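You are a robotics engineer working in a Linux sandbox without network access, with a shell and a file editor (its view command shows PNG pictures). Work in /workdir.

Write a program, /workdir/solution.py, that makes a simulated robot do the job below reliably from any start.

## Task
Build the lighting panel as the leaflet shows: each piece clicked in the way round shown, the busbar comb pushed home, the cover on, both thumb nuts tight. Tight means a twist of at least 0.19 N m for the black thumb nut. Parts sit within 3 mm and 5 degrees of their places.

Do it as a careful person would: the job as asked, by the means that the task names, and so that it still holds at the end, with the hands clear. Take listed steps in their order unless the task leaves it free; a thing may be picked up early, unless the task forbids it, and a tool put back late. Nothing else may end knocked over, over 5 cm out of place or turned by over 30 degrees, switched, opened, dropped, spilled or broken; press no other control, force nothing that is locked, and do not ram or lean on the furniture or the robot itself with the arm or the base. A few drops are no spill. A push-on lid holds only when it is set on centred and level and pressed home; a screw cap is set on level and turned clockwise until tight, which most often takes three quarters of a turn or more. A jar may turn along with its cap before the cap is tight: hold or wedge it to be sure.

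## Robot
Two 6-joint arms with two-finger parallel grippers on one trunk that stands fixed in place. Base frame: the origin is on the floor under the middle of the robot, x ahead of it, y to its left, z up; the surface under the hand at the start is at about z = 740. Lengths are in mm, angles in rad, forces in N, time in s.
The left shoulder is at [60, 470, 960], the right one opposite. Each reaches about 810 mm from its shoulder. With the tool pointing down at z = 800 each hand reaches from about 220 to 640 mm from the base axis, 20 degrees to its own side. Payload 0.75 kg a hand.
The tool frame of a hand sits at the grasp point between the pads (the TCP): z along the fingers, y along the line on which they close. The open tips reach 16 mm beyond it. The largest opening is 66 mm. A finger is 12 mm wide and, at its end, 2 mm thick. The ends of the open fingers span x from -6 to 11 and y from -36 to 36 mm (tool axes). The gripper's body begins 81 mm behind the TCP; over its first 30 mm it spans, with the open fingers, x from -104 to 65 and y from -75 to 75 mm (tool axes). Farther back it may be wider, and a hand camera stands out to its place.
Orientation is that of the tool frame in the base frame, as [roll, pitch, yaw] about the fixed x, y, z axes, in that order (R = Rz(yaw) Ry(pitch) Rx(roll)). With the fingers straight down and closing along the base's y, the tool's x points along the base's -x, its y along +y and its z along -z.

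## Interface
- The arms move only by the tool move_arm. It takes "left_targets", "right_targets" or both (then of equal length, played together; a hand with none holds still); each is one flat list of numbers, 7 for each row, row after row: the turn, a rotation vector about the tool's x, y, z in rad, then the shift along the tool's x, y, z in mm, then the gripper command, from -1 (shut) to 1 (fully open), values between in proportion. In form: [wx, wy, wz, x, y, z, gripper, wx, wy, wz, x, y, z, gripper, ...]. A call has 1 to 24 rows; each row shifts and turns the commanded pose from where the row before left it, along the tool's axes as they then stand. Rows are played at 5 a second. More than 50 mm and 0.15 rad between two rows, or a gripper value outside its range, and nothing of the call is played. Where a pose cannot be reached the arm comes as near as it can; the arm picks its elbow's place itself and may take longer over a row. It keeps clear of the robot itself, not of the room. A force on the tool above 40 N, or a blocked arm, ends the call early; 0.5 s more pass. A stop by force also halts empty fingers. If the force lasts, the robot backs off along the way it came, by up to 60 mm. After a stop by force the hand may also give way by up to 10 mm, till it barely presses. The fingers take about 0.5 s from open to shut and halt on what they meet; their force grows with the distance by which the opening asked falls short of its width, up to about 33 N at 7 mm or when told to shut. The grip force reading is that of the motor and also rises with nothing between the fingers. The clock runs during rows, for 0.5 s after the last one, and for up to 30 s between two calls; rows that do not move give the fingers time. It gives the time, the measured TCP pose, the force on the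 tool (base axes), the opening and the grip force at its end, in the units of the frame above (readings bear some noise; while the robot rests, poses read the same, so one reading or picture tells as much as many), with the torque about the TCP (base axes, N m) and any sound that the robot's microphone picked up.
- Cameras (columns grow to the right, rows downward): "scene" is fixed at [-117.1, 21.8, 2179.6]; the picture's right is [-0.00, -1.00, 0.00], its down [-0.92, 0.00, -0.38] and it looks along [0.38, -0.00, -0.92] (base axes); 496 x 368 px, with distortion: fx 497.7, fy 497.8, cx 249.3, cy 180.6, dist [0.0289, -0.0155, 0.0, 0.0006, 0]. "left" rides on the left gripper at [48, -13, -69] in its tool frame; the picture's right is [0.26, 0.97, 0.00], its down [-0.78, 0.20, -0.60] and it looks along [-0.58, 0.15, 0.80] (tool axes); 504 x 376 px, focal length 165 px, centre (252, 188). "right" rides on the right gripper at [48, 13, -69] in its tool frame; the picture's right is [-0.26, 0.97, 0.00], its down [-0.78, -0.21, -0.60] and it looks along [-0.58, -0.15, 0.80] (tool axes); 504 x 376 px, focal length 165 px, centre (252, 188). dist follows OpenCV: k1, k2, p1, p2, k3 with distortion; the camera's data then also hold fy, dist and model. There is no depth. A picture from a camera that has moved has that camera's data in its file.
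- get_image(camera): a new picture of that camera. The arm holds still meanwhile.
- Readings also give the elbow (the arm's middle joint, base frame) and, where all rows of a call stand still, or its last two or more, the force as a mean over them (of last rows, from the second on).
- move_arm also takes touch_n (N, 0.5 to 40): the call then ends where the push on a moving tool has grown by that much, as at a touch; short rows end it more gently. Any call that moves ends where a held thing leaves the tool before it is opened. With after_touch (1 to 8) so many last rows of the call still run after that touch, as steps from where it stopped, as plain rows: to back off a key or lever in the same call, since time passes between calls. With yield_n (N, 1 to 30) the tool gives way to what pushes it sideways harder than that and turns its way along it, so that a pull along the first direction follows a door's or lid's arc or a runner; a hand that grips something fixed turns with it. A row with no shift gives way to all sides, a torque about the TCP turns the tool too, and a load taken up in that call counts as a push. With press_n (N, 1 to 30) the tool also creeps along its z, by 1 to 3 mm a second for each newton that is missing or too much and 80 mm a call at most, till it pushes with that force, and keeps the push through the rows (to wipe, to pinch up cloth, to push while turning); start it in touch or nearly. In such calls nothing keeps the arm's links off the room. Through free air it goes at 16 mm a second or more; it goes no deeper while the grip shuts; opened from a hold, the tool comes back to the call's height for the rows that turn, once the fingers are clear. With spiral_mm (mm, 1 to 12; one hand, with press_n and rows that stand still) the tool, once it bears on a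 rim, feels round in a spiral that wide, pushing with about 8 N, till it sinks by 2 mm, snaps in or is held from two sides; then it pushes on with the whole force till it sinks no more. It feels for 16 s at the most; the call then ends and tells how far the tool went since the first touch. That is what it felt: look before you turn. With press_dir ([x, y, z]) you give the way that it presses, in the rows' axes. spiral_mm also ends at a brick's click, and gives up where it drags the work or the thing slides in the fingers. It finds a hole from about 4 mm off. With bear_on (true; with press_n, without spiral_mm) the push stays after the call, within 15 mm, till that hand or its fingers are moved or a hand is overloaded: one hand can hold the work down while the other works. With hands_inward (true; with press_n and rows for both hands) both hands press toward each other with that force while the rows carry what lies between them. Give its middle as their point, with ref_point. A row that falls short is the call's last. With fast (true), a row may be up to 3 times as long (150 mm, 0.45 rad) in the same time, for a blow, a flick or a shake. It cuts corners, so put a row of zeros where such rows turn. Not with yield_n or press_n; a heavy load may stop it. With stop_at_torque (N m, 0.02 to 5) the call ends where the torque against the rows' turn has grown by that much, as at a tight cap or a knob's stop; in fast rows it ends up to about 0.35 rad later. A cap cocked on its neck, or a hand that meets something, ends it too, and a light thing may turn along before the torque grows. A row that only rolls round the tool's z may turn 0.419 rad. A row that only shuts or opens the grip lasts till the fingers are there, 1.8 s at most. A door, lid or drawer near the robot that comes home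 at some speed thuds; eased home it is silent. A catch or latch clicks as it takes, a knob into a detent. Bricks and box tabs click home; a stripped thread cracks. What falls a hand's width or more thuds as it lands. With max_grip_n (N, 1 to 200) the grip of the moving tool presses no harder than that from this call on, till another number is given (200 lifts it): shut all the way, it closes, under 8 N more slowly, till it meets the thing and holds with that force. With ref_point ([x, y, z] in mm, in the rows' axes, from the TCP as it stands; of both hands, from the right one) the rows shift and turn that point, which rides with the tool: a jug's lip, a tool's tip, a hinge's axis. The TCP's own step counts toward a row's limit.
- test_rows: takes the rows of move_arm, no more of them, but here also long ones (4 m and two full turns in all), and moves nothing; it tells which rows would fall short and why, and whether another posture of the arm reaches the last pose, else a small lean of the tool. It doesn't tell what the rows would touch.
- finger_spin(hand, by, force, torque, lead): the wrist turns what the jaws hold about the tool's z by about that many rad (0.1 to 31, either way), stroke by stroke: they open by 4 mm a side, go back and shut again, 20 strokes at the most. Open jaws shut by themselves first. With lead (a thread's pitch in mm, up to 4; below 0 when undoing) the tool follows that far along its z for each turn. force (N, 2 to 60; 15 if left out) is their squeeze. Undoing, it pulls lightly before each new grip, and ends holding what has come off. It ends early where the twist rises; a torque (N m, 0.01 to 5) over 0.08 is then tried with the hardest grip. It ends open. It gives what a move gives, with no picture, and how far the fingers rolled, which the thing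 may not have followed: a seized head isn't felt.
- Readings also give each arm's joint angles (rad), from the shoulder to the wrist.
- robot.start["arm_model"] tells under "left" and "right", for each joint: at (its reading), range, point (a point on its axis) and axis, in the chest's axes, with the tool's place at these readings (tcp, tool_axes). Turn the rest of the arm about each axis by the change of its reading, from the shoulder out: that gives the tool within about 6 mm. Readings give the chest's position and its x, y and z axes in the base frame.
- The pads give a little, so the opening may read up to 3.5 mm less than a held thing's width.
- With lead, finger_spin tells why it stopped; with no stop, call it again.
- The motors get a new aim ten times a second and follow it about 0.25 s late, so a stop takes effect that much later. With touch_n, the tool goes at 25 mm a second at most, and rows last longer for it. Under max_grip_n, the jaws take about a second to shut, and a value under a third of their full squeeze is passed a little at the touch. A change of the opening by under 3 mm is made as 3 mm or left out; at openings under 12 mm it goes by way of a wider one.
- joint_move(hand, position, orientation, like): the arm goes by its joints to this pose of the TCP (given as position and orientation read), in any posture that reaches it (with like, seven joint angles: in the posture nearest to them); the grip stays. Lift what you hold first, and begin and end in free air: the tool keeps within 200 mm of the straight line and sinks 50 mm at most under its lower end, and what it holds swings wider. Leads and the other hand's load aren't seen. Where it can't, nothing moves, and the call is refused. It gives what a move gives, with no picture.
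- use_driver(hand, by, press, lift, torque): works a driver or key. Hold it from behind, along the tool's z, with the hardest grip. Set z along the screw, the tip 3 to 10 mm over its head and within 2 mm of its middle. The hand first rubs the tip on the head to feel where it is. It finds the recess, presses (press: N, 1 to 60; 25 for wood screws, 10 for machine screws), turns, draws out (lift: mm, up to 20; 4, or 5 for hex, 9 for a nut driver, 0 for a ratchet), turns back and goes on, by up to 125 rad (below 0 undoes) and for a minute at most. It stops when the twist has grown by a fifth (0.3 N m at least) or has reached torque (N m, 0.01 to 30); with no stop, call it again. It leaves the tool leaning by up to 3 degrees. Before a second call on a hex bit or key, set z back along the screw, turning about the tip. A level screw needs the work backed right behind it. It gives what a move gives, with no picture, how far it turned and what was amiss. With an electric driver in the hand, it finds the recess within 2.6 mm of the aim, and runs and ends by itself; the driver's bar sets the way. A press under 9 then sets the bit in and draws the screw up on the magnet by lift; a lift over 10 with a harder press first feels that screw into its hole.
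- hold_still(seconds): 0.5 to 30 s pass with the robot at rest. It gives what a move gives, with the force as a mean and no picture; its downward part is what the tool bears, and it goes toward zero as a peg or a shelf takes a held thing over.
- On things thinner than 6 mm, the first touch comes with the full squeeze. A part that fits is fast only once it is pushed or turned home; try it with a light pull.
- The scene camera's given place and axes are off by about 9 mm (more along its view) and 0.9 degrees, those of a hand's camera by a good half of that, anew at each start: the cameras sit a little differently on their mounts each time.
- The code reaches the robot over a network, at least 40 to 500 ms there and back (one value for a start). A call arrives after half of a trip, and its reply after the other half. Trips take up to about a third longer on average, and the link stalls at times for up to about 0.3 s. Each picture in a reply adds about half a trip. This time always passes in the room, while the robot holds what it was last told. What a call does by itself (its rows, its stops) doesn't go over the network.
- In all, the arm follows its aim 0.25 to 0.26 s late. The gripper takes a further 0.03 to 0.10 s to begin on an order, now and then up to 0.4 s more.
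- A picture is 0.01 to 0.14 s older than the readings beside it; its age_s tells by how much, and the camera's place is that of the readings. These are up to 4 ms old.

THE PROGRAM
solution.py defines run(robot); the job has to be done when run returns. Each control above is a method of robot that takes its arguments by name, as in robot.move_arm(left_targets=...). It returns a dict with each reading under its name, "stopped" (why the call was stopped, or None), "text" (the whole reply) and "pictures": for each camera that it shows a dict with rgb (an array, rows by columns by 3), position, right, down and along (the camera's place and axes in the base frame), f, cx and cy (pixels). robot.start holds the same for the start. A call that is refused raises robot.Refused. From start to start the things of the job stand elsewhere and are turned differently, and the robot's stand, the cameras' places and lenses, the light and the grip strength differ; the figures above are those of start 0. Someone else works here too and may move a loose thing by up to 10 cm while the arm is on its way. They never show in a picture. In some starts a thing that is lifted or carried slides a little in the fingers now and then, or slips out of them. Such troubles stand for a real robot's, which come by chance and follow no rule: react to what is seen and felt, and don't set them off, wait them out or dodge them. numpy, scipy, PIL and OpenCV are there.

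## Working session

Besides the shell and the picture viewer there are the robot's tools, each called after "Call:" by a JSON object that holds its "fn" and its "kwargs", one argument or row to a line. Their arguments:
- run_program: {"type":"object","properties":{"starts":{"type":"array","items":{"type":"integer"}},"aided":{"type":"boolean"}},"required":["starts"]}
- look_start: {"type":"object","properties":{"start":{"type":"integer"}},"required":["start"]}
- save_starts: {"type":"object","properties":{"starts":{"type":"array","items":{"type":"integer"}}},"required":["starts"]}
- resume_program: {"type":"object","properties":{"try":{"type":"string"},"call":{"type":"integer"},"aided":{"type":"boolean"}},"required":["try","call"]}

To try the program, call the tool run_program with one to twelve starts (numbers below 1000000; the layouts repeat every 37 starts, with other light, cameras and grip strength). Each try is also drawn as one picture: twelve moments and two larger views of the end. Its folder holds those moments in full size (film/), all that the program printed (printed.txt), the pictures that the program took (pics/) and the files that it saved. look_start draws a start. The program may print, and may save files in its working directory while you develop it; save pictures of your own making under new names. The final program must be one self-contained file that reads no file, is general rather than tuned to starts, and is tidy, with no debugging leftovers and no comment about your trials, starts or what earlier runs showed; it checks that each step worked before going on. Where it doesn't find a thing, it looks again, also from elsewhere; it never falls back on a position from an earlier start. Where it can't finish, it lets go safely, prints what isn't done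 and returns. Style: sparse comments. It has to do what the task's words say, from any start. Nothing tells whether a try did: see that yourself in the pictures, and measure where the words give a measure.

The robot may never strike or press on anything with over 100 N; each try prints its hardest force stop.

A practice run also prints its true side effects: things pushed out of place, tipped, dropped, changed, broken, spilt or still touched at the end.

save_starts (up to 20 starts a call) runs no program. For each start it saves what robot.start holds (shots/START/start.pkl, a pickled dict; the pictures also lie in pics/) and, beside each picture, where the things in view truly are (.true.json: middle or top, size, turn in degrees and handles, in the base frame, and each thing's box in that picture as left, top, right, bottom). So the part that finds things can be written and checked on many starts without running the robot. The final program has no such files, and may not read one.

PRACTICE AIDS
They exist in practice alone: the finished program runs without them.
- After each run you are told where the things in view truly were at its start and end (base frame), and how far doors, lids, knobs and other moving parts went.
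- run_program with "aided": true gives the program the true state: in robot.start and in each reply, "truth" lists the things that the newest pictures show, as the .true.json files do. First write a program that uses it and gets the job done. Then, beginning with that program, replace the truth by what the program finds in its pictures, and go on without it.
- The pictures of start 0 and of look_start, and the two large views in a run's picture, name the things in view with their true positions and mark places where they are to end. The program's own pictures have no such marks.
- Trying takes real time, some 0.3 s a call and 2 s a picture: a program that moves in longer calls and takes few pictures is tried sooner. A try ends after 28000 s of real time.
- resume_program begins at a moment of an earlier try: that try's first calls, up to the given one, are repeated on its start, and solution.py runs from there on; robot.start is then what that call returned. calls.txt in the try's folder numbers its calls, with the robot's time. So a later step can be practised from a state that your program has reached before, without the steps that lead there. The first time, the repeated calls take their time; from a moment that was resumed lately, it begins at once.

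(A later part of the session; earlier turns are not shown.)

```bash
cd /workdir; cat src/70_bench.py
```

```text
# ---------------------------------------------------------------- what is on the bench

def clearance(pts, berth, things, floor=TABLE):
    """For each row of points, the least room left to the things and the bench, up to 20 mm."""
    room = np.minimum(pts[..., 2] - floor, 20 + berth)
    lo, hi = pts.min((0, 1)) - 20, pts.max((0, 1)) + 20
    for shape, pose in things:
        box = apply(pose, shape.corners)
        if (box.min(0) < hi).all() and (box.max(0) > lo).all():
            local = (pts - pose[:3, 3]) @ pose[:3, :3]
            near = ((local > shape.bounds[0] - 15) & (local < shape.bounds[1] + 15)).all(-1)
            if near.any():
                room[near] = np.minimum(room[near], shape.distance(local[near]))
    return (room - berth).min(-1)


class Bench:
    """The arms, the cameras and all that is known of the things."""

    def __init__(self, robot):
        self.robot = robot
        self.arms = {hand: Arm(robot, hand, self.listen) for hand in HANDS}
        self.mounts = {hand: find_mount([(robot.start['pictures'][hand], arm.width)], usual_mount(arm.side))[0]
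                       for hand, arm in self.arms.items()}
        self.survey = Survey(self.arms, self.mounts)
        self.gains, self.heard, self.floor, self.lost = {}, '', TABLE + 85, []
        self.panel, self.leaflet, self.lid, self.loose, self.fitted, self.used = BASE, None, None, [], [], None

    def listen(self, reply):
        self.heard += reply['text']
        for arm in self.arms.values():
            arm.note(reply)
            if arm.load:
                arm.load.pose = arm.pose @ arm.hold

    def other(self, arm):
        return self.arms[HANDS[arm.side > 0]]

    def scenery(self, *skip):
        base = self.survey.base
        fixed = [] if self.leaflet is None else [(self.panel, base), (LEAFLET, base @ self.leaflet)]
        fixed += [] if self.lid is None else [(COVER.shape, base @ self.lid)]
        return fixed + [(t.shape, t.pose) for t in self.loose if t not in skip]

    def picture(self, arm, picture=None):
        hand = arm.hand
        view = View(picture or self.robot.get_image(camera=hand)['pictures'][hand], self.survey.camera(hand, arm.read), hand, arm.read)
        hide_fingers(view, self.mounts[hand], arm.width)
        self.other(arm).hide(view)
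        if self.gains.get(hand) is None:
            self.gains[hand] = white_balance(view)
        if self.gains[hand] is not None:
            view.balance(self.gains[hand])
        return view

    def room(self, arm, M, width=None, skip=(), load=True):
        """Room that the hand, and what it holds, has at these poses."""
        things = self.scenery(arm.load, *skip) + [(PALM, self.other(arm).pose)]
        room = clearance(spanned(M, hand_points(arm.width if width is None else width)), BERTH, things, self.floor)
        if arm.load and load:
            room = np.minimum(room, clearance(spanned(M @ arm.hold, arm.load.kind.skin), 0.0, things))
        return np.minimum(room, off_stand(M) + 10)

    def within(self, place):
        """How far a place lies inside the part of the bench that things stood on."""
        return cv2.pointPolygonTest(self.used, place[:2].tolist(), True)

    def free_places(self, thing):
        """Spots with room for a thing, each with a cost for near neighbours."""
        grid = np.mgrid[250:661:15, -560:561:15].reshape(2, -1).T.astype(float)
        room = np.array([300.0 * (self.within(p) > 0.6 * thing.shape.radius) for p in grid])
        for shape, pose in self.scenery(thing):
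            hull = cv2.convexHull(apply(pose, shape.corners)[:, :2].astype(np.float32))
            room = np.minimum(room, [-cv2.pointPolygonTest(hull, p, True) for p in grid.tolist()])
        room -= thing.shape.radius
        places = []
        for k in np.argsort(np.linalg.norm(grid - [330, 0], axis=1) - 5 * np.minimum(room, 40)):
            if room[k] > 6 and len(places) < 18 and all(norm(grid[k] - p[:2]) > 65 for p, _ in places):
                places.append((np.r_[grid[k], TABLE], 0.8 * np.exp(-room[k] / 20)))
        if COVER in self.fitted:
            places += [(apply(self.survey.base, (x, y, 54)), 1.0) for x, y in ((-95, -62), (95, -62), (-60, 60), (0, 60), (60, 60))]
        return places

    def travel(self, arm, goal):
        """Goes to these joint angles, by a higher way where that is needed."""
        arm.anchor()
        ends = arm.place(np.array([arm.q, goal]))
        least = self.room(arm, ends) - 1
        ways = []
        for rise in (0, 40, 80, 130, 200):
            way = [arm.q, arm.raised(arm.q, rise), arm.raised(goal, rise), goal]
            path = np.vstack([np.linspace(a, b, 2 + int(np.abs(b - a).max() / 0.04)) for a, b in itertools.pairwise(way)])
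            M = arm.place(path)
            need = np.min([np.linalg.norm(M[:, :3, 3] - end[:3, 3], axis=1) * 0.1 + r for end, r in zip(ends, least)], axis=0)
            ways.append(((self.room(arm, M) - np.minimum(need, 12)).min(), way[1:]))
            if ways[-1][0] >= 0:
                break
        spare, way = max(ways, key=lambda w: w[0])
        if spare < -10:
            raise Trouble('no free way for the %s arm' % arm.hand)
        arm.follow(way)

    def park(self, *arms):
        for arm in arms or self.arms.values():
            if arm.away:
                self.travel(arm, arm.home)

    def go_and_look(self, arm, target, distance, rank=0, side=np.zeros(3)):
        """Takes a picture of a place from a free pose near the one that the arm is in, if possible from that side."""
        M = viewpoints(self.mounts[arm.hand], target, distance, attitudes())
        M = M[arm.room(M) > 3]
        q = arm.solve(M)
        cost = np.abs(q - arm.q) @ [1, 1, 1, 0.4, 0.4, 0.3] + 6 * (1 + M[:, 2, 2]) + 8 * M[:, :3, 2] @ side
        free = (k for k in np.roll(np.argsort(cost), -7 * rank)[:90] if self.room(arm, M[k:k + 1])[0] > 12)
        for k in itertools.islice(free, 1):
            self.park(self.other(arm))
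            self.travel(arm, q[k])
            return self.picture(arm)
        return None

    def calibrate(self):
        """Finds the base and the leaflet, and the errors of the joints' readings from views of the base."""
        views = [self.picture(arm, self.robot.start['pictures'][hand]) for hand, arm in self.arms.items()]
        seen = [(view, fit.pose) for view in views if (fit := self.sight_base(view, True))]
        scene = View(self.robot.start['pictures']['scene'], camera_pose(self.robot.start['pictures']['scene']))
        scene.balance(white_balance(scene))
        for arm, y in itertools.product(self.arms.values(), (0, 150, -100)):
            view = None if seen else self.go_and_look(arm, np.array([400, y * arm.side, TABLE]), 360)
            seen += [(view, fit.pose)] if view and (fit := self.sight_base(view, True)) else []
        if not seen:
            raise Trouble('the base was not found')
        seen += [(scene, fit.pose)] if (fit := find_base(scene)) else []
        self.leaflet = find_leaflet(seen)
        for arm in self.arms.values():
            for k, (distance, rank) in enumerate(((330, 0), (300, 4), (240, 8), (260, 12), (220, 2))):
                view = self.go_and_look(arm, apply(self.survey.base, Z * 10), distance, rank)
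                seen += [(view, fit.pose)] if view and (fit := self.sight_base(view, k < 2)) else []
        self.leaflet = find_leaflet(seen)
        views = [view for view, _ in seen if view.hand]
        for view in views:
            view.pose = self.survey.camera(view.hand, view.angles)
        for hand in HANDS:
            own = [view for view in views if view.hand == hand]
            self.gains[hand] = self.gains[hand] * colour_cast(own, self.survey.base)
            for view in own:
                view.balance(self.gains[hand])
        return views

    def sight_base(self, view, afresh=False):
        """Fits the base in a view and refines the survey by it."""
        fits = [find_base(view)] if afresh else []
        if self.survey.sightings:
            fits.append(Fit(view, self.panel, self.survey.base, self.survey.doubt(view), self.scenery()[1:]))
        fit = max((f for f in fits if f and f.share > 0.33), key=lambda f: f.support, default=None)
        if fit:
            self.survey.add(view, fit)
        return fit

    def short(self, kind):
        """How many parts with the body of this kind are not accounted for."""
        kinds = self.fitted + [thing.kind for thing in self.loose]
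        return sum(k in FAMILY[kind] for k, _ in STEPS) - sum(k in FAMILY[kind] for k in kinds)

    def wanted(self, kind):
        """Whether to look for such a part; one too many is allowed, as a known one may have been moved."""
        return self.short(kind) > -any(t.kind in FAMILY[kind] and kind is not COVER for t in self.loose)

    def sort_out(self, family):
        """Shares the kinds of a family that are still to be fitted out among its things, by their votes."""
        things = [t for t in self.loose if t.kind in family]
        slots = [family.index(kind) for kind, _ in STEPS[len(self.fitted):] if kind in family]
        votes = np.reshape([t.votes.max(1) - t.votes.max() + 25 * (np.array(family) == t.kind) for t in things], (-1, len(family)))
        given = dict(zip(*linear_sum_assignment(-votes[:, slots])))
        for i, thing in enumerate(things):
            thing.become(family[slots[given[i]] if i in given else votes[i].argmax()])

    def observe(self, view, earlier=(), discover=True):
        """Brings what is known of the loose things up to date with a view."""
        held = [arm.load for arm in self.arms.values()]
        for thing in list(self.loose):
            if thing in self.loose and thing not in held and view.grain(thing.middle) < COARSE:
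                self.check(thing, view, earlier)
        if discover and any(self.short(kind) > 0 for kind in FAMILY):
            self.discover(view, earlier)
        for family in set(FAMILY.values()):
            self.sort_out(family)

    def check(self, thing, view, earlier):
        others, grain = self.scenery(thing), view.grain(thing.middle)
        if weigh([view], thing.shape, thing.pose, others).shown < (0.3 if thing.kind is COVER else 0.6):
            return
        thing.looks += 1
        if (thing.looks < 3 or grain < 1.1 * thing.grain) and self.examine(view, earlier, lookalikes(thing, view)):
            return
        fit, sharp = Fit(view, thing.shape, thing.pose, thing.doubt, others), grain < 1.3 * thing.grain
        if not plausible(thing.kind, fit.share, weigh([view], thing.shape, fit.pose, others), 0.65 if sharp else 0.5):
            return self.forget(thing, thing.doubt is not ON_BENCH)
        thing.pose, thing.grain = settled(thing.kind, fit.pose) if sharp else thing.pose, min(grain, thing.grain)
        thing.vote(view, others)

    def discover(self, view, earlier):
        """Examines the patches of a view that have the colour of a missing part."""
        backdrop = Backdrop(view, self.scenery())
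        places = np.moveaxis(np.mgrid[190:830:3.0, -740:740:3.0, TABLE + 15:TABLE + 16], 0, -1)[:, :, 0]
        px = view.project(places)[0]
        usable = view.free(px) & (view.grain(places) < COARSE)
        for colour, blur, least, kinds in CLUES:
            like, untried, failures = likeness(view.hue, colour), usable.copy(), 0
            while failures < 3 and any(map(self.wanted, kinds)):
                clue = view.sample(px, np.float32(np.maximum(like - backdrop.like, 0) * ~backdrop.covered)) * usable
                clue = cv2.GaussianBlur(clue, (0, 0), blur / 3) * untried
                peak = np.unravel_index(clue.argmax(), clue.shape)
                if clue[peak] < least:
                    break
                found = self.examine(view, earlier, guesses(backdrop, px[peak], kinds))
                untried &= np.linalg.norm(places - places[peak], axis=2) > (1.5 if found else 4) * blur
                failures += not found
                if found:
                    self.examine(view, earlier, lookalikes(found, view))
                    backdrop = Backdrop(view, self.scenery())

    def examine(self, view, earlier, rough):
        """Takes in the guess that explains the views best, if need be in place of things that were misread."""
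        best, most = None, 0
        for kind, pose in rough:
            size, others = 0.06 * kind.shape.radius + 2, self.scenery(*self.in_the_way(kind, pose))
            kind, pose = max(variants(kind, pose), key=lambda v: weigh([view], v[0].shape, v[1], others, 400).gain)
            fit = Fit(view, kind.shape, pose, spread((size, size, 1), (0.3, 0.3, 7)), others)
            if fit.share < kind.clarity:
                continue
            pose = settled(kind, fit.pose)
            rivals = self.in_the_way(kind, pose)
            others = self.scenery(*rivals)
            here = weigh([view], kind.shape, fit.pose, others)
            if plausible(kind, fit.share, here) and here.shown > (0.4 if kind is COVER else 0.65) and not clash(kind, pose, others):
                views = [view] + [v for v in earlier if v.grain(pose[:3, 3]) < COARSE]
                weight = weigh(views, kind.shape, pose, others)
                gain = weight.gain * fit.share - 1.03 * sum(
                    max(0, weigh(views, t.shape, t.pose, others).gain) * Fit(view, t.shape, t.pose, t.doubt, others).share for t in rivals)
                if gain > most and plausible(kind, fit.share, weight, 0.8):
                    best, most = (Thing(kind, pose), rivals, views), gain
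        return best and self.admit(*best)

    def admit(self, thing, rivals, views):
        self.loose = [t for t in self.loose if t not in rivals] + [thing]
        thing.grain, thing.looks = views[0].grain(thing.middle), max([t.looks for t in rivals], default=0)
        for view in views:
            thing.vote(view, self.scenery(thing))
        return thing

    def in_the_way(self, kind, pose):
        held = [arm.load for arm in self.arms.values()]
        return [t for t in self.loose if t not in held and clash(kind, pose, [(t.shape, t.pose)])]

    def forget(self, thing, fell=False):
        say('   forget', thing.kind.name, thing.middle)
        self.loose.remove(thing)
        self.lost.append((thing.kind, thing.middle, fell))

    def look(self, target, distance, rank=0, side=np.zeros(3)):
        """A view of a place by the nearer hand that can give one, in a list that is empty if neither can."""
        for arm in sorted(self.arms.values(), key=lambda a: norm(a.root - target) + 150 * bool(a.load) - 60 * a.away):
            view = self.go_and_look(arm, target, distance, rank, side)
            if view:
                return [view]
        return []

    def search(self, kinds, near=None, views=()):
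        """Looks the bench over, nearest to a place first, until these kinds of part are accounted for."""
        spots = np.mgrid[230:791:35, -700:701:35, TABLE + 10:TABLE + 11].reshape(3, -1).T
        local = apply(inv(self.survey.base @ self.leaflet), spots)
        spots = spots[(np.hypot(spots[:, 0] - 60, np.abs(spots[:, 1]) - 470) < 760) & ((np.abs(local[:, 0]) > 220) | (local[:, 1] < -20))]
        apart = np.exp(-((spots[:, None] - spots) ** 2).sum(2) / 2 / 110 ** 2)
        weight = np.exp(-np.linalg.norm(spots - (self.survey.base[:3, 3] if near is None else near), axis=1) / (600 if near is None else 90))
        grain = np.full(len(spots), np.inf)
        for distance, limit, rank in ((250, 2.1, 0), (190, 1.4, 3)):
            earlier = []
            for _ in range(16 if near is None else 6):
                for view in views:
                    self.observe(view, earlier)
                    earlier.append(view)
                    px, depth = view.project(spots)
                    open_view = view.free(px, 20) & (cast(self.scenery(), view.pose[:3, 3], view.rays(px))[0] > depth - 60)
                    grain = np.where(open_view, np.minimum(grain, view.grain(spots)), grain)
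                views = []
                if all(self.short(kind) <= 0 for kind in kinds):
                    return
                if (grain < limit).all():
                    break
                k = (apart @ (weight * (grain >= limit)) * (grain >= limit)).argmax()
                views, grain[apart[k] > 0.85] = self.look(spots[k], distance, rank), 0

    def retrieve(self, kind, near):
        """Looks round a place for a part that has fallen, and may lie any way up and on other things."""
        for offset in (0 * X, -120 * X, 140 * Y, -140 * Y, 120 * X):
            spot = np.r_[(near + offset)[:2], TABLE + 20]
            views = [view for side in (0 * X, Y - 0.4 * X, -Y - 0.4 * X) for view in self.look(spot, 170 + kind.shape.radius, 0, 0.7 * side)]
            for view in views:
                self.observe(view, discover=False)
            if views and self.rummage(kind, views, spot):
                return self.sort_out(FAMILY[kind])

    def recall(self, needed):
        """Looks for the parts that have gone missing, and all over for one of the kind that is needed."""
        lost, self.lost = self.lost, []
        for kind, near, fell in reversed(lost):
            if fell and self.short(kind) > 0:
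                self.retrieve(kind, near)
            if self.short(kind) > 0:
                self.search([kind], near)
            if not fell and self.short(kind) > 0:
                self.retrieve(kind, near)
        if self.short(needed) > 0 and not any(t.kind is needed for t in self.loose):
            self.search([needed])
            for y in (0, 330, -330):
                if self.short(needed) > 0:
                    self.retrieve(needed, np.array([450, y, TABLE]))

    def rummage(self, kind, views, spot):
        others = self.scenery()
        backdrops, relief = [Backdrop(view, others) for view in views], Relief(others, spot, 260)
        places, clue, count = relief.places + Z * 10, 0, 0.7
        colours = [kind.shape.colour[0]] + [colour for colour, *_, kinds in CLUES if kind in kinds]
        for backdrop in backdrops:
            view = backdrop.view
            like = np.max([likeness(view.hue, np.multiply(colour, shade)) for colour in colours for shade in (1, 0.7)], axis=0)
            px, depth = view.project(places)
            seen = view.free(px) & (view.grain(places) < COARSE) & (view.sample(px, backdrop.depth) > depth - 10)
            clue, count = clue + view.sample(px, np.float32(np.maximum(like - backdrop.like, 0))) * seen, count + seen
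        clue = cv2.GaussianBlur(clue / count * (places[..., 0] > 200) * (places[..., 2] < TABLE + 100), (0, 0), kind.shape.radius / 6 + 2)
        best, most = None, 0
        for _ in range(4):
            middle = places[np.unravel_index(clue.argmax(), clue.shape)]
            clue[np.linalg.norm((places - middle)[..., :2], axis=2) < kind.shape.radius + 10] = 0
            backdrops.sort(key=lambda b: -b.view.free(b.view.project(middle + disc(kind.shape.radius))[0]).mean() / b.view.grain(middle))
            views = [b.view for b in backdrops]
            for pose in fallen_guesses(kind, backdrops, relief, middle):
                pose, share = fit_all(views, kind.shape, pose, spread(0.06 * kind.shape.radius + 2, 8), others)
                weight = weigh(views, kind.shape, pose, others)
                possible = apply(pose, kind.skin)[:, 2].min() > TABLE - 5.5 and not clash(kind, pose, others)
                if possible and plausible(kind, share, weight, 0.92) and weight.gain * share > most:
                    best, most = pose, weight.gain * share
            if best is not None:
                return self.admit(Thing(kind, settled(kind, best)), [], views)
        return None

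    def take_stock(self):
        """Finds the base and all the parts, and looks at the fronts of those that could be mistaken."""
        self.search(FAMILY, views=self.calibrate())
        for thing in list(self.loose):
            if thing in self.loose and thing.margin < 120:
                for view in self.look(thing.middle, 170, 0, thing.pose[:3, 2] * [1, 1, 0]):
                    self.observe(view)
        self.open_up()

    def open_up(self):
        self.floor = TABLE
        corners = [apply(pose, shape.corners)[:, :2] for shape, pose in self.scenery() if shape is not LEAFLET]
        self.used = cv2.convexHull(np.float32(np.vstack(corners)))
```

```bash
cd /workdir; cat src/80_plan.py; cat src/30_parts.py
```

```text
# ---------------------------------------------------------------- planning

BALLS = np.array([(3, 2, 11, 6), (2.5, 4, 1, 8), (2, 8, -11, 12), (0, 13, -27, 17), (0, 18, -48, 23), (0, 18, -68, 23)])
PALM_BALLS = np.array([(0, y, -92, 27) for y in (-55, -20, 20, 55)]
                      + [(42, 0, -85, 33), (-40, 0, -122, 34), (-80, 0, -117, 34), (0, 0, -140, 42), (0, 0, -190, 42)])
REGRASP, HANDOVER, ASKEW = 3.0, 3.5, 8.0


class Grasps:
    """The ways to hold a kind of part: tool poses in its frame, with their widths, openings and costs."""

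    def __init__(self, kind, arms):
        rows = []
        for middle, axis, half, penalty in kind.faces:
            y, (u, v) = np.eye(3)[axis], np.delete(np.eye(3), axis, 0)
            width = 2.0 * half[axis]
            for a in np.arange(0, 360, 15 if penalty else 5 if kind is NUT else 10) * DEG:
                z = np.cos(a) * u + np.sin(a) * v
                inside = np.array(half) - 1.8 - 5 * np.abs(np.cross(y, z))
                deepest = min(13.0, *(inside / np.abs(z + 1e-9))[np.abs(z) > 0.3])
                for flip in BOTH:
                    R = np.c_[np.cross(flip * y, z), flip * y, z]
                    depths = np.arange(deepest, min(deepest, 0) - 0.1, -1.0)
                    G = np.array([frame(R, middle + d * z - R @ (TIP * [kind is not NUT, 1, 1])) for d in depths])
                    pts = spanned(G, hand_points(width + 4))
                    good = np.flatnonzero(clearance(pts, BERTH * 0.6, [(kind.shape, np.eye(4))], -1e3) > 1.2)
                    rows += [(G[k], width, min(66.0, width + 14), penalty + 0.06 * max(0, 9 - depths[k])) for k in good[:5:4]]
        self.kind = kind
        self.pose, self.width, self.opening, self.cost = (np.array(column) for column in zip(*rows))
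        self.hand = np.array([apply(G, hand_points(w)) for G, w in zip(self.pose, self.opening)])
        self.askew = np.zeros(len(rows))
        self.passing, self.pitches = self.handovers(*arms)

    def including(self, G):
        """A copy with the present grasp as a last one, which costs more the further it is from a proper one."""
        away = np.linalg.norm(self.pose[:, :3, 3] - G[:3, 3], axis=1) + 35 * np.linalg.norm(self.pose[:, :3, :3] - G[:3, :3], axis=(1, 2))
        more, k = copy.copy(self), np.r_[np.arange(len(away)), away.argmin()]
        for name in ('pose', 'width', 'opening', 'cost', 'hand', 'askew'):
            setattr(more, name, getattr(self, name)[k])
        more.passing, more.pitches = self.passing[k][:, k], self.pitches[k][:, k]
        more.askew[-1] = ASKEW * (away.min() > 12 or G[:3, 1] @ more.pose[-1, :3, 1] < np.cos(7 * DEG))
        more.pose[-1], more.hand[-1], more.cost[-1] = G, apply(G, hand_points(more.opening[-1])), np.inf
        return more

    def meeting(self, left, right, pitch):
        """Poses in the air in which the two hands can hold the part by these grasps."""
        a, b = self.pose[left], self.pose[right]
        across = b[:, :3, 2] - a[:, :3, 2]
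        across /= np.linalg.norm(across, axis=1)[:, None]
        ahead = a[:, :3, 2] + b[:, :3, 2] + 1e-3 * a[:, :3, 0]
        ahead -= across * (ahead * across).sum(1)[:, None]
        ahead /= np.linalg.norm(ahead, axis=1)[:, None]
        M = np.tile(np.eye(4), (len(a), 1, 1))
        M[:, :3, :3] = rot(Y * pitch) @ np.stack([ahead, across, np.cross(ahead, across)], axis=1)
        M[:, :3, 3] = np.array([380.0, 0, 950]) - M[:, :3, :3] @ self.kind.shape.centre
        return M

    def handovers(self, left_arm, right_arm):
        """Cost and pitch of a handover for each left and right grasp."""
        n = len(self.pose)
        fingers = [np.array([np.c_[on_finger(BALLS[:, :3], w, s), BALLS[:, 3]] for w in self.opening]) for s in BOTH]
        balls = np.concatenate([*fingers, np.tile(PALM_BALLS, (n, 1, 1))], axis=1)
        centres, radii = spanned(self.pose, balls[..., :3]).astype(np.float32), balls[0, :, 3]
        cost, pitches = np.full((n, n), np.inf), np.zeros((n, n))
        for i in range(n * (self.kind is not COVER)):
            j = np.flatnonzero(self.pose[:, :3, 2] @ self.pose[i, :3, 2] < 0.3)
            squares = (centres[j] ** 2).sum(2)[..., None] + (centres[i] ** 2).sum(1) - 2 * centres[j] @ centres[i].T
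            room = (np.sqrt(np.maximum(squares, 0)) - radii[:, None] - radii).min((1, 2))
            cost[i, j] = np.where(room > 6, np.exp(-room / 15) * 1.5 + 5 * (self.kind in (COMB, NUT)), np.inf)
        left, right = np.nonzero(np.isfinite(cost))
        options = np.array([0.6, 1.1, 1.55])
        ease = np.array([effort(left_arm, M @ self.pose[left], 0.1, spare=12) + effort(right_arm, M @ self.pose[right], 0.1, spare=12)
                         for M in (self.meeting(left, right, pitch) for pitch in options)])
        cost[left, right] += ease.min(0)
        pitches[left, right] = options[ease.argmin(0)]
        return cost, pitches


def effort(arm, M, lean=0.6, rise=25, spare=2.0):
    """Cost of working at these tool poses; infinite where the arm cannot get there and away."""
    behind, above = M.copy(), M.copy()
    behind[..., :3, 3] -= 45 * M[..., :3, 2]
    above[..., 2, 3] += rise
    room = arm.room(M)
    fine = (room > spare) & (arm.room(behind) > spare - 4) & (arm.room(above) > spare - 3)
    tilt = np.arccos(np.clip(-M[..., 2, 2], -1, 1))
    return np.where(fine, lean * (tilt / (45 * DEG)) ** 2 + (0.6 + 2 * lean * lean) * np.exp(-np.maximum(room, 0) / 14), np.inf)


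def can_press(arm, M):
    """Whether the shoulder has the travel left that a firm push needs."""
    return (arm.solve(M) - arm.offset)[..., 1] < HIGH[1] - 0.06


class Plan:
    """The cheapest chain of picks, set-downs and handovers that brings a part to its seat; move is the first of them."""

    def __init__(self, bench, thing, grasps, seat, failures=()):
        self.bench, self.thing, self.arms, self.things = bench, thing, list(bench.arms.values()), bench.scenery(thing)
        self.holder = next((a for a, arm in enumerate(self.arms) if arm.load is thing), None)
        g = self.grasps = grasps if self.holder is None else grasps.including(inv(self.arms[self.holder].hold))
        self.slack = np.isinf(g.cost) * 2.5
        self.seats = [seat @ turn for turn in thing.kind.turns[::12 if thing.kind is NUT else 1]]
        seated = np.array([[self.seating(arm, seat) for seat in self.seats] for arm in self.arms])
        self.seat_of, self.seated = seated.argmin(1), seated.min(1) + g.askew
        self.shunned = {what: np.zeros_like(self.seated) for what in ('take', 'set', 'pass', 'fit')}
        for what, arm, G in filter(None, failures):
            self.shunned[what][self.arms.index(arm)] += 3.0 * (np.linalg.norm(g.pose[:, :3, :3] - G[:3, :3], axis=(1, 2)) < 0.3)
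        self.seated += self.shunned['fit']
        self.spots, self.staged, self.checked = [], np.zeros((0, *self.seated.shape)), set()
        if self.holder is None:
            self.first, self.starts = self.taking(thing.pose)
        else:
            self.first = np.full(self.seated.shape, np.inf)
            self.first[self.holder, -1] = 0
        if (self.first + self.seated).min() >= REGRASP + 1 + self.first.min() + self.seated.min() < np.inf:
            self.stage()
        while self.solve():
            pass

    def tight(self, cost, M, pts):
        """Adds a cost for little room round the hand, where there is a cost."""
        k = np.flatnonzero(np.isfinite(cost))
        if len(k):
            pts = pts(k)
            room = np.minimum(*[clearance(pts - d * M[k, None, :3, 2], BERTH, self.things) for d in (0, 22)])
            cost[k] += np.where(room + self.slack[k] > 0.9, np.exp(-np.maximum(room, 0) / 3), np.inf)
        return cost

    def seating(self, arm, seat):
        g, kind = self.grasps, self.thing.kind
        M = seat @ g.pose
        cost = effort(arm, M, 1.2, kind.rise, 4 - 1.5 * self.slack)
        lean = np.arccos(np.clip(-g.pose[:, 2, 2], -1, 1))
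        cost[(lean > kind.lean + 2 * DEG * self.slack) | (np.abs(g.pose[:, 1, 1]) < 0.9) | ~can_press(arm, M)] = np.inf
        if kind is NUT:
            cost += (lean / (5 * DEG)) ** 2 + np.where(np.abs(arm.solve(M)[:, 5]) < 2.1, 0, np.inf)
        return self.tight(cost, M, lambda k: spanned(M[k], np.array([hand_points(w + 5) for w in g.width[k]])))

    def taking(self, pose, coarse=1):
        """For each arm and grasp, the cost of taking the part at this pose, and the pose; a nut may be taken any way round."""
        g, kind = self.grasps, self.thing.kind
        poses = np.array([pose @ turn for turn in kind.turns[:12 if kind is NUT else 1:coarse]])
        costs = np.array([[self.tight(effort(arm, P @ g.pose) + g.cost + self.shunned['take'][a], P @ g.pose, lambda k: apply(P, g.hand[k]))
                           for a, arm in enumerate(self.arms)] for P in poses])
        return costs.min(0), poses[costs.argmin(0)]

    def dragging(self):
        """Arm, tool pose and shift for drawing the part to a better place with the fingertips on its top, or None."""
        thing, options = self.thing, []
        body = apply(thing.pose, thing.kind.skin)
        tops = Relief([(thing.shape, thing.pose)], thing.middle, thing.shape.radius + 6).places
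        flat = (tops[..., 2] - cv2.erode(tops[..., 2], np.ones((6, 6))) < 4) & (tops[..., 2] > body[:, 2].min() + 5)
        tops = tops[::3, ::3][flat[::3, ::3]]
        tops = tops[np.argsort(np.linalg.norm(tops - thing.middle, axis=1))[:30]]
        Rs = attitudes((0, 15, 30, 40, 50))
        toes = np.array([R @ TIP - Z * 5 * abs(R[2, 0]) for R in Rs])
        M = np.array([frame(R, top - toe) for top in tops for R, toe in zip(Rs, toes)]).reshape(-1, 4, 4)
        off = np.repeat(np.linalg.norm((tops - thing.middle)[:, :2], axis=1), len(Rs))
        for a, far in itertools.product(np.arange(0, 360, 30) * DEG, (25, 50, 80, 120)):
            shift = far * np.array([np.cos(a), np.sin(a), 0])
            room = clearance(body + np.linspace(0, 1, 2 + far // 8)[:, None, None] * shift, 0.0, self.things, 0)
            reach = min(norm((thing.middle + shift - arm.root)[:2]) for arm in self.arms)
            if room.min() > min(room[0] - 0.5, 3) and self.bench.within(thing.middle + shift) > min(self.bench.within(thing.middle), 20):
                options.append((min(self.taking(shifted(thing.pose, shift), 3)[0].min(), 6) + max(reach - 600, 0) / 25 - room[-1] / 8 + far / 60, shift))
        for _, shift in sorted(options, key=lambda option: option[0])[:8]:
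            ends, best = M + frame(0 * DOWN, shift) * (np.arange(4) < 3)[:, None], None
            for arm in self.arms:
                cost = effort(arm, M) + effort(arm, ends) + off / 10 + 2 * np.abs(M[:, 2, 1])
                for k in np.argsort(cost)[:min(400, np.isfinite(cost).sum())]:
                    hand = apply(shifted(M[k], Z * 3), hand_points(0))
                    if (clearance(hand[None], BERTH, [(thing.shape, thing.pose)])[0] > 0.5
                            and clearance(hand + np.linspace(0, 1, 7)[:, None, None] * shift, BERTH, self.things).min() > 2):
                        best = min(best or (np.inf,), (cost[k], arm, M[k], shift), key=lambda option: option[0])
                        break
            if best:
                return best[1:]
        return None

    def stage(self):
        """Poses at free places, with the cost of each grasp there; neighbours are checked when one is chosen."""
        g, kind = self.grasps, self.thing.kind
        spots, costs = [], []
        places = self.bench.free_places(self.thing)
        for R in kind.rests:
            low = (apply(kind.resting(R, np.zeros(2)), g.hand)[..., 2] - TABLE - BERTH).min(1) + self.slack
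            k = np.flatnonzero(low > 1.2)
            M = np.array([kind.resting(rot(Z * a * DEG) @ R, p, p[2]) for p, _ in places for a in range(0, 360, 30)]).reshape(-1, 4, 4)
            cost = np.full((len(M), 2, len(g.pose)), np.inf)
            for a, arm in enumerate(self.arms):
                cost[:, a, k] = (effort(arm, M[:, None] @ g.pose[k], spare=8 - 2 * self.slack[k]) + np.exp(-low[k] / 3)
                                 + np.repeat([c for _, c in places], 12)[:, None])
            spots.append(M)
            costs.append(cost)
        self.spots, self.staged = np.concatenate(spots), np.concatenate(costs)

    def solve(self):
        """Finds the cheapest chain; true if it uses a place that had yet to be checked, so that it must be found anew."""
        g = self.grasps
        passing = np.array([g.passing, g.passing.T]) + g.askew[:, None] + self.shunned['pass'][::-1, None]
        levels = [(self.seated, None, None, None)]
        for _ in range(4):
            value = levels[-1][0]
            down = self.staged + (self.staged + value + g.cost).min((1, 2))[:, None, None]
            over = passing + (value + g.cost)[::-1, None]
            options = np.array([value, down.min(0, initial=np.inf) + REGRASP + self.shunned['set'], over.min(2) + HANDOVER])
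            levels.append((options.min(0), options.argmin(0), down, over))
        total = self.first + levels[-1][0]
        self.cost, self.moves, used = total.min(), [], set()
        if self.cost == np.inf:
            return False
        a, k = np.unravel_index(total.argmin(), total.shape)
        if self.holder is None:
            self.moves.append(('take', self.arms[a], k, self.starts[a, k]))
        for (value, *_), (_, choice, down, over) in reversed(list(itertools.pairwise(levels))):
            if choice[a, k] == 1:
                s = down[:, a, k].argmin()
                self.moves.append(('set', self.arms[a], k, self.spots[s]))
                used.add((s, a))
                a, k = np.unravel_index((self.staged[s] + value + g.cost).argmin(), value.shape)
                self.moves.append(('take', self.arms[a], k, self.spots[s]))
                used.add((s, a))
            elif choice[a, k] == 2:
                other = over[a, k].argmin()
                left, right = (other, k) if a else (k, other)
                a, k = 1 - a, other
                self.moves.append(('pass', self.arms[a], k, g.meeting([left], [right], g.pitches[left, right])[0]))
        self.moves.append(('fit', self.arms[a], k, self.seats[self.seat_of[a, k]]))
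        used -= self.checked
        for s, a in used:
            self.tight(self.staged[s, a], self.spots[s] @ g.pose, lambda k: apply(self.spots[s], g.hand[k]))
        self.checked |= used
        return bool(used)


# ---------------------------------------------------------------- the kit
# Frame of each part as it is fitted: x along the rail, y away from the robot, z up from its foot.

WHITE, SLATE, STEEL, BLACK, GREY = (232, 219, 192), (104, 100, 93), (220, 209, 190), (62, 59, 53), (122, 118, 109)
RED, YELLOW, GREEN, BLUE = (197, 60, 48), (239, 182, 45), (68, 146, 72), (66, 100, 172)
BRASS, CREAM, COPPER = (185, 140, 50), (222, 196, 146), (185, 100, 48)
BOTH = (-1, 1)
HALF_TURN = frame(rot(Z * np.pi))


def walls(x0, x1, y0, y1, t, z0, z1, colour):
    return [(x0, x1, y0, y0 + t, z0, z1, colour), (x0, x1, y1 - t, y1, z0, z1, colour),
            (x0, x0 + t, y0 + t, y1 - t, z0, z1, colour), (x1 - t, x1, y0 + t, y1 - t, z0, z1, colour)]


def base_shape():
    shelf = (125, 120, 113)
    boxes = [(-141, 141, -96, 96, 0, 3, SLATE), *walls(-143, 143, -98, 98, 3, 0, 22, SLATE),
             *walls(-107.4, -8.6, 57.3, 82.7, 4.3, 3, 7.7, BLUE), *walls(8.6, 107.4, 57.3, 82.7, 4.3, 3, 7.7, GREEN),
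             (-108.2, 108.2, 42.5, 56, 3, 3.2, WHITE), (-60.2, 60.2, -81.2, -42.9, 3, 14, shelf),
             (-108.2, 120.3, -12.5, 12.5, 3, 4, STEEL), (-116.7, -108.2, -25.6, 25.6, 3, 39, SLATE)]
    for s in BOTH:
        boxes += [(s * 54.3, s * 60.2, -69.3, -43, 14, 19, shelf), (-108.2, 120.3, s * 12.5, s * 17.5, 9.5, 10.5, STEEL),
                  (-108.2, 120.3, s * 12.5, s * 13.5, 3, 9.5, STEEL)]
    rounds = [c for s in BOTH for c in ((s * 128.6, 0, 7.2, 3, 51, SLATE), (s * 128.6, 0, 2.4, 51, 68.5, STEEL))]
    return Shape(boxes, rounds + [(s * 123.8, t * 78.9, 2.5, 4, 4.4, (170, 170, 170)) for s in BOTH for t in BOTH])


def saddle(w, y, z, colour):
    """A body with a slot for the rail."""
    return [(-w, w, -y, y, 5.4, z, colour)] + [(-w, w, s * 17.9, s * y, 0, 5.4, colour) for s in BOTH]


def module(w, lever=None, colour=None, boxes=(), rounds=(), y=41):
    boxes = saddle(w, y, 44, WHITE) + [(-w, w, -22.5, 22.5, 44, 68, WHITE), *boxes]
    if lever:
        boxes += [(*lever, -17.6, -7.6, 68, 76.6, colour), (0.5 - w, w - 0.5, 13.6, 21, 68, 68.2, colour),
                  (lever[0] - 0.5, lever[1] + 0.5, -16, 0.5, 68, 68.2, BLACK)]
    if y > 40:
        rounds = [(x, s * 32, 3.8, 44, 44.2, (85, 80, 72)) for x in ((-9, 9) if w > 10 else (0,)) for s in BOTH] + list(rounds)
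    return Shape(boxes, rounds)


def cover_shape():
    boxes = walls(-143, 143, -98, 98, 3, 0, 29, WHITE) + [(-49, 49, -63.6, -48.4, 32, 51.6, GREY)]
    for s in BOTH:
        boxes += [(-143, 143, s * 23.3, s * 98, 29, 32, WHITE), (s * 108.6, s * 143, -23.3, 23.3, 29, 32, WHITE)]
    return Shape(boxes, [(s * 128.6, 0, 3.6, 32, 32.1, (50, 40, 30)) for s in BOTH])


BASE = base_shape()
FLAT, ON_SIDE, ON_END = [np.eye(3)], [rot(Y * s * np.pi / 2) for s in BOTH], [rot(X * s * np.pi / 2) for s in BOTH]


class Kind:
    """A sort of part. Each of its faces is (middle, closing axis, half sizes of the face pair's box, penalty)."""

    def __init__(self, name, shape, faces, rests, turns=1, rise=20, lean=50, clarity=0.48):
        self.name, self.shape, self.faces, self.rests, self.clarity = name, shape, faces, rests, clarity
        self.rise, self.lean = rise, lean * DEG
        self.skin = skin(shape, max(12, shape.radius / 7))
        self.flesh = np.vstack([self.skin, *(shape.lo + (shape.hi - shape.lo) * (0.25 + 0.5 * corner) for corner in CORNERS)])
        self.turns = [frame(rot(Z * 2 * np.pi * k / turns)) for k in range(turns)]

    def resting(self, R, xy, level=TABLE):
        low = ((self.shape.lo[:, None] + CORNERS * (self.shape.hi - self.shape.lo)[:, None]) @ R[2]).min()
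        return frame(R, np.r_[xy[:2] - (R @ self.shape.centre)[:2], level - low])


def rail_kind(name, w, y=41, turns=1, **looks):
    faces = [((0, 0, 56), 1, (w, 22.5, 12), 0.0), ((0, 0, 30), 0, (w, y, 28), 0.5)]
    faces += [((0, s * (y + 22.5) / 2, 22), 2, (w, (y - 22.5) / 2, 22), 1.5) for s in BOTH]
    return Kind(name, module(w, y=y, **looks), faces, FLAT + ON_SIDE, turns, clarity=0.38 if w < 10 and y > 40 else 0.48)


def breaker(name, colour):
    return rail_kind(name, 8.9, lever=(-6.4, 6.4), colour=colour)


def bar(name, colour):
    shape = Shape([(-45, 45, -8, 8, 0, 18, colour), (-42, 42, -4, 4, 18, 26, BRASS)],
                  [(x, 0, 3, 26, 26.2, (85, 80, 72)) for x in range(-35, 36, 10)])
    faces = [((x, 0, 11.5), 1, (20, 8, 6.8), abs(x) / 40) for x in (-22, 0, 22)]
    faces += [((x, 0, 13), 2, (15, 8, 13), 0.2) for x in (-24, 24)]
    return Kind(name, shape, faces, FLAT + ON_END, 2, clarity=0.4)


MAIN = rail_kind('red main switch', 17.9, lever=(-15.6, 15.6), colour=RED)
TRIP = rail_kind('black earth leakage trip', 17.9, lever=(-15.5, 1.6), colour=BLACK, rounds=[(10, -11.4, 3.5, 68, 71, YELLOW)])
TIMER = rail_kind('grey time switch', 17.9, boxes=[(-17.4, 17.4, 13.6, 21, 68, 68.2, (165, 160, 150))],
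                  rounds=[(0, -9, 11.5, 68, 72.5, (150, 142, 128)), (0, -9, 9.3, 72.5, 72.8, WHITE)])
BLANK = rail_kind('white blanking piece', 8.9, y=32, turns=2)
GREEN_BREAKER, YELLOW_BREAKER = breaker('green breaker', GREEN), breaker('yellow breaker', YELLOW)
BLUE_BREAKER = breaker('blue breaker', BLUE)
NEUTRAL, EARTH = bar('blue neutral bar', BLUE), bar('green earth bar', GREEN)
STOP = Kind('black end stop', Shape(saddle(4.8, 25.7, 35.7, BLACK)),
            [((0, 0, 25.7), 1, (5, 25.7, 10), 0.0), ((0, 0, 22), 0, (4.8, 26, 14), 0.5), ((0, 0, 20.5), 2, (5, 12, 15.1), 1.0)]
            + [((0, s * 21.5, 17.85), 2, (5, 8, 17.85), 1.5) for s in BOTH],
            FLAT + ON_SIDE, 2)
COMB = Kind('busbar comb', Shape([(-53.5, 53.5, -13, 0.6, 0, 16.5, CREAM)]
                                 + [(x - 2.4, x + 2.4, 0.6, 12.2, 8, 10.8, COPPER) for x in range(-45, 46, 18)]),
            [((x, -6.2, 12.5), 1, (9, 6.8, 4), abs(x) / 30) for x in (-36, 0, 36)]
            + [((x, -6.2, z), axis, (9, 6.8, h), 3.0) for x in (-36, 36) for z, axis, h in ((4, 1, 4), (8.25, 2, 8.25))], FLAT, clarity=0.38)
COVER = Kind('white panel cover', cover_shape(), [((0, -56, 42), 1, (20, 8, 10), 0.0)], FLAT, rise=50)
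NUT = Kind('black thumb nut', Shape([], [(0, 0, 12.3, 6.4, 17, BLACK), (0, 0, 7.3, 0, 6.4, BLACK), (0, 0, 3, 17, 17.1, (9, 9, 8))]),
           [((0, 0, 10), 1, (12, 12.8, 7), 0.0), ((0, 0, 11.5), 0, (12.8, 12, 5.5), 2.0)], FLAT, 24, lean=11, clarity=0.45)

RAIL = [(MAIN, -90), (TRIP, -54), (GREEN_BREAKER, -27), (GREEN_BREAKER, -9), (YELLOW_BREAKER, 9), (BLUE_BREAKER, 27),
        (BLUE_BREAKER, 45), (TIMER, 72), (BLANK, 99), (STOP, 113)]
STEPS = [(NEUTRAL, (-58, 70, 3)), (EARTH, (58, 70, 3)), *[(kind, (x, 0, 5.1)) for kind, x in RAIL],
         (COMB, (0, -41.6, 14)), (COVER, (0, 0, 22)), (NUT, (-128.6, 0, 54)), (NUT, (128.6, 0, 54))]
```

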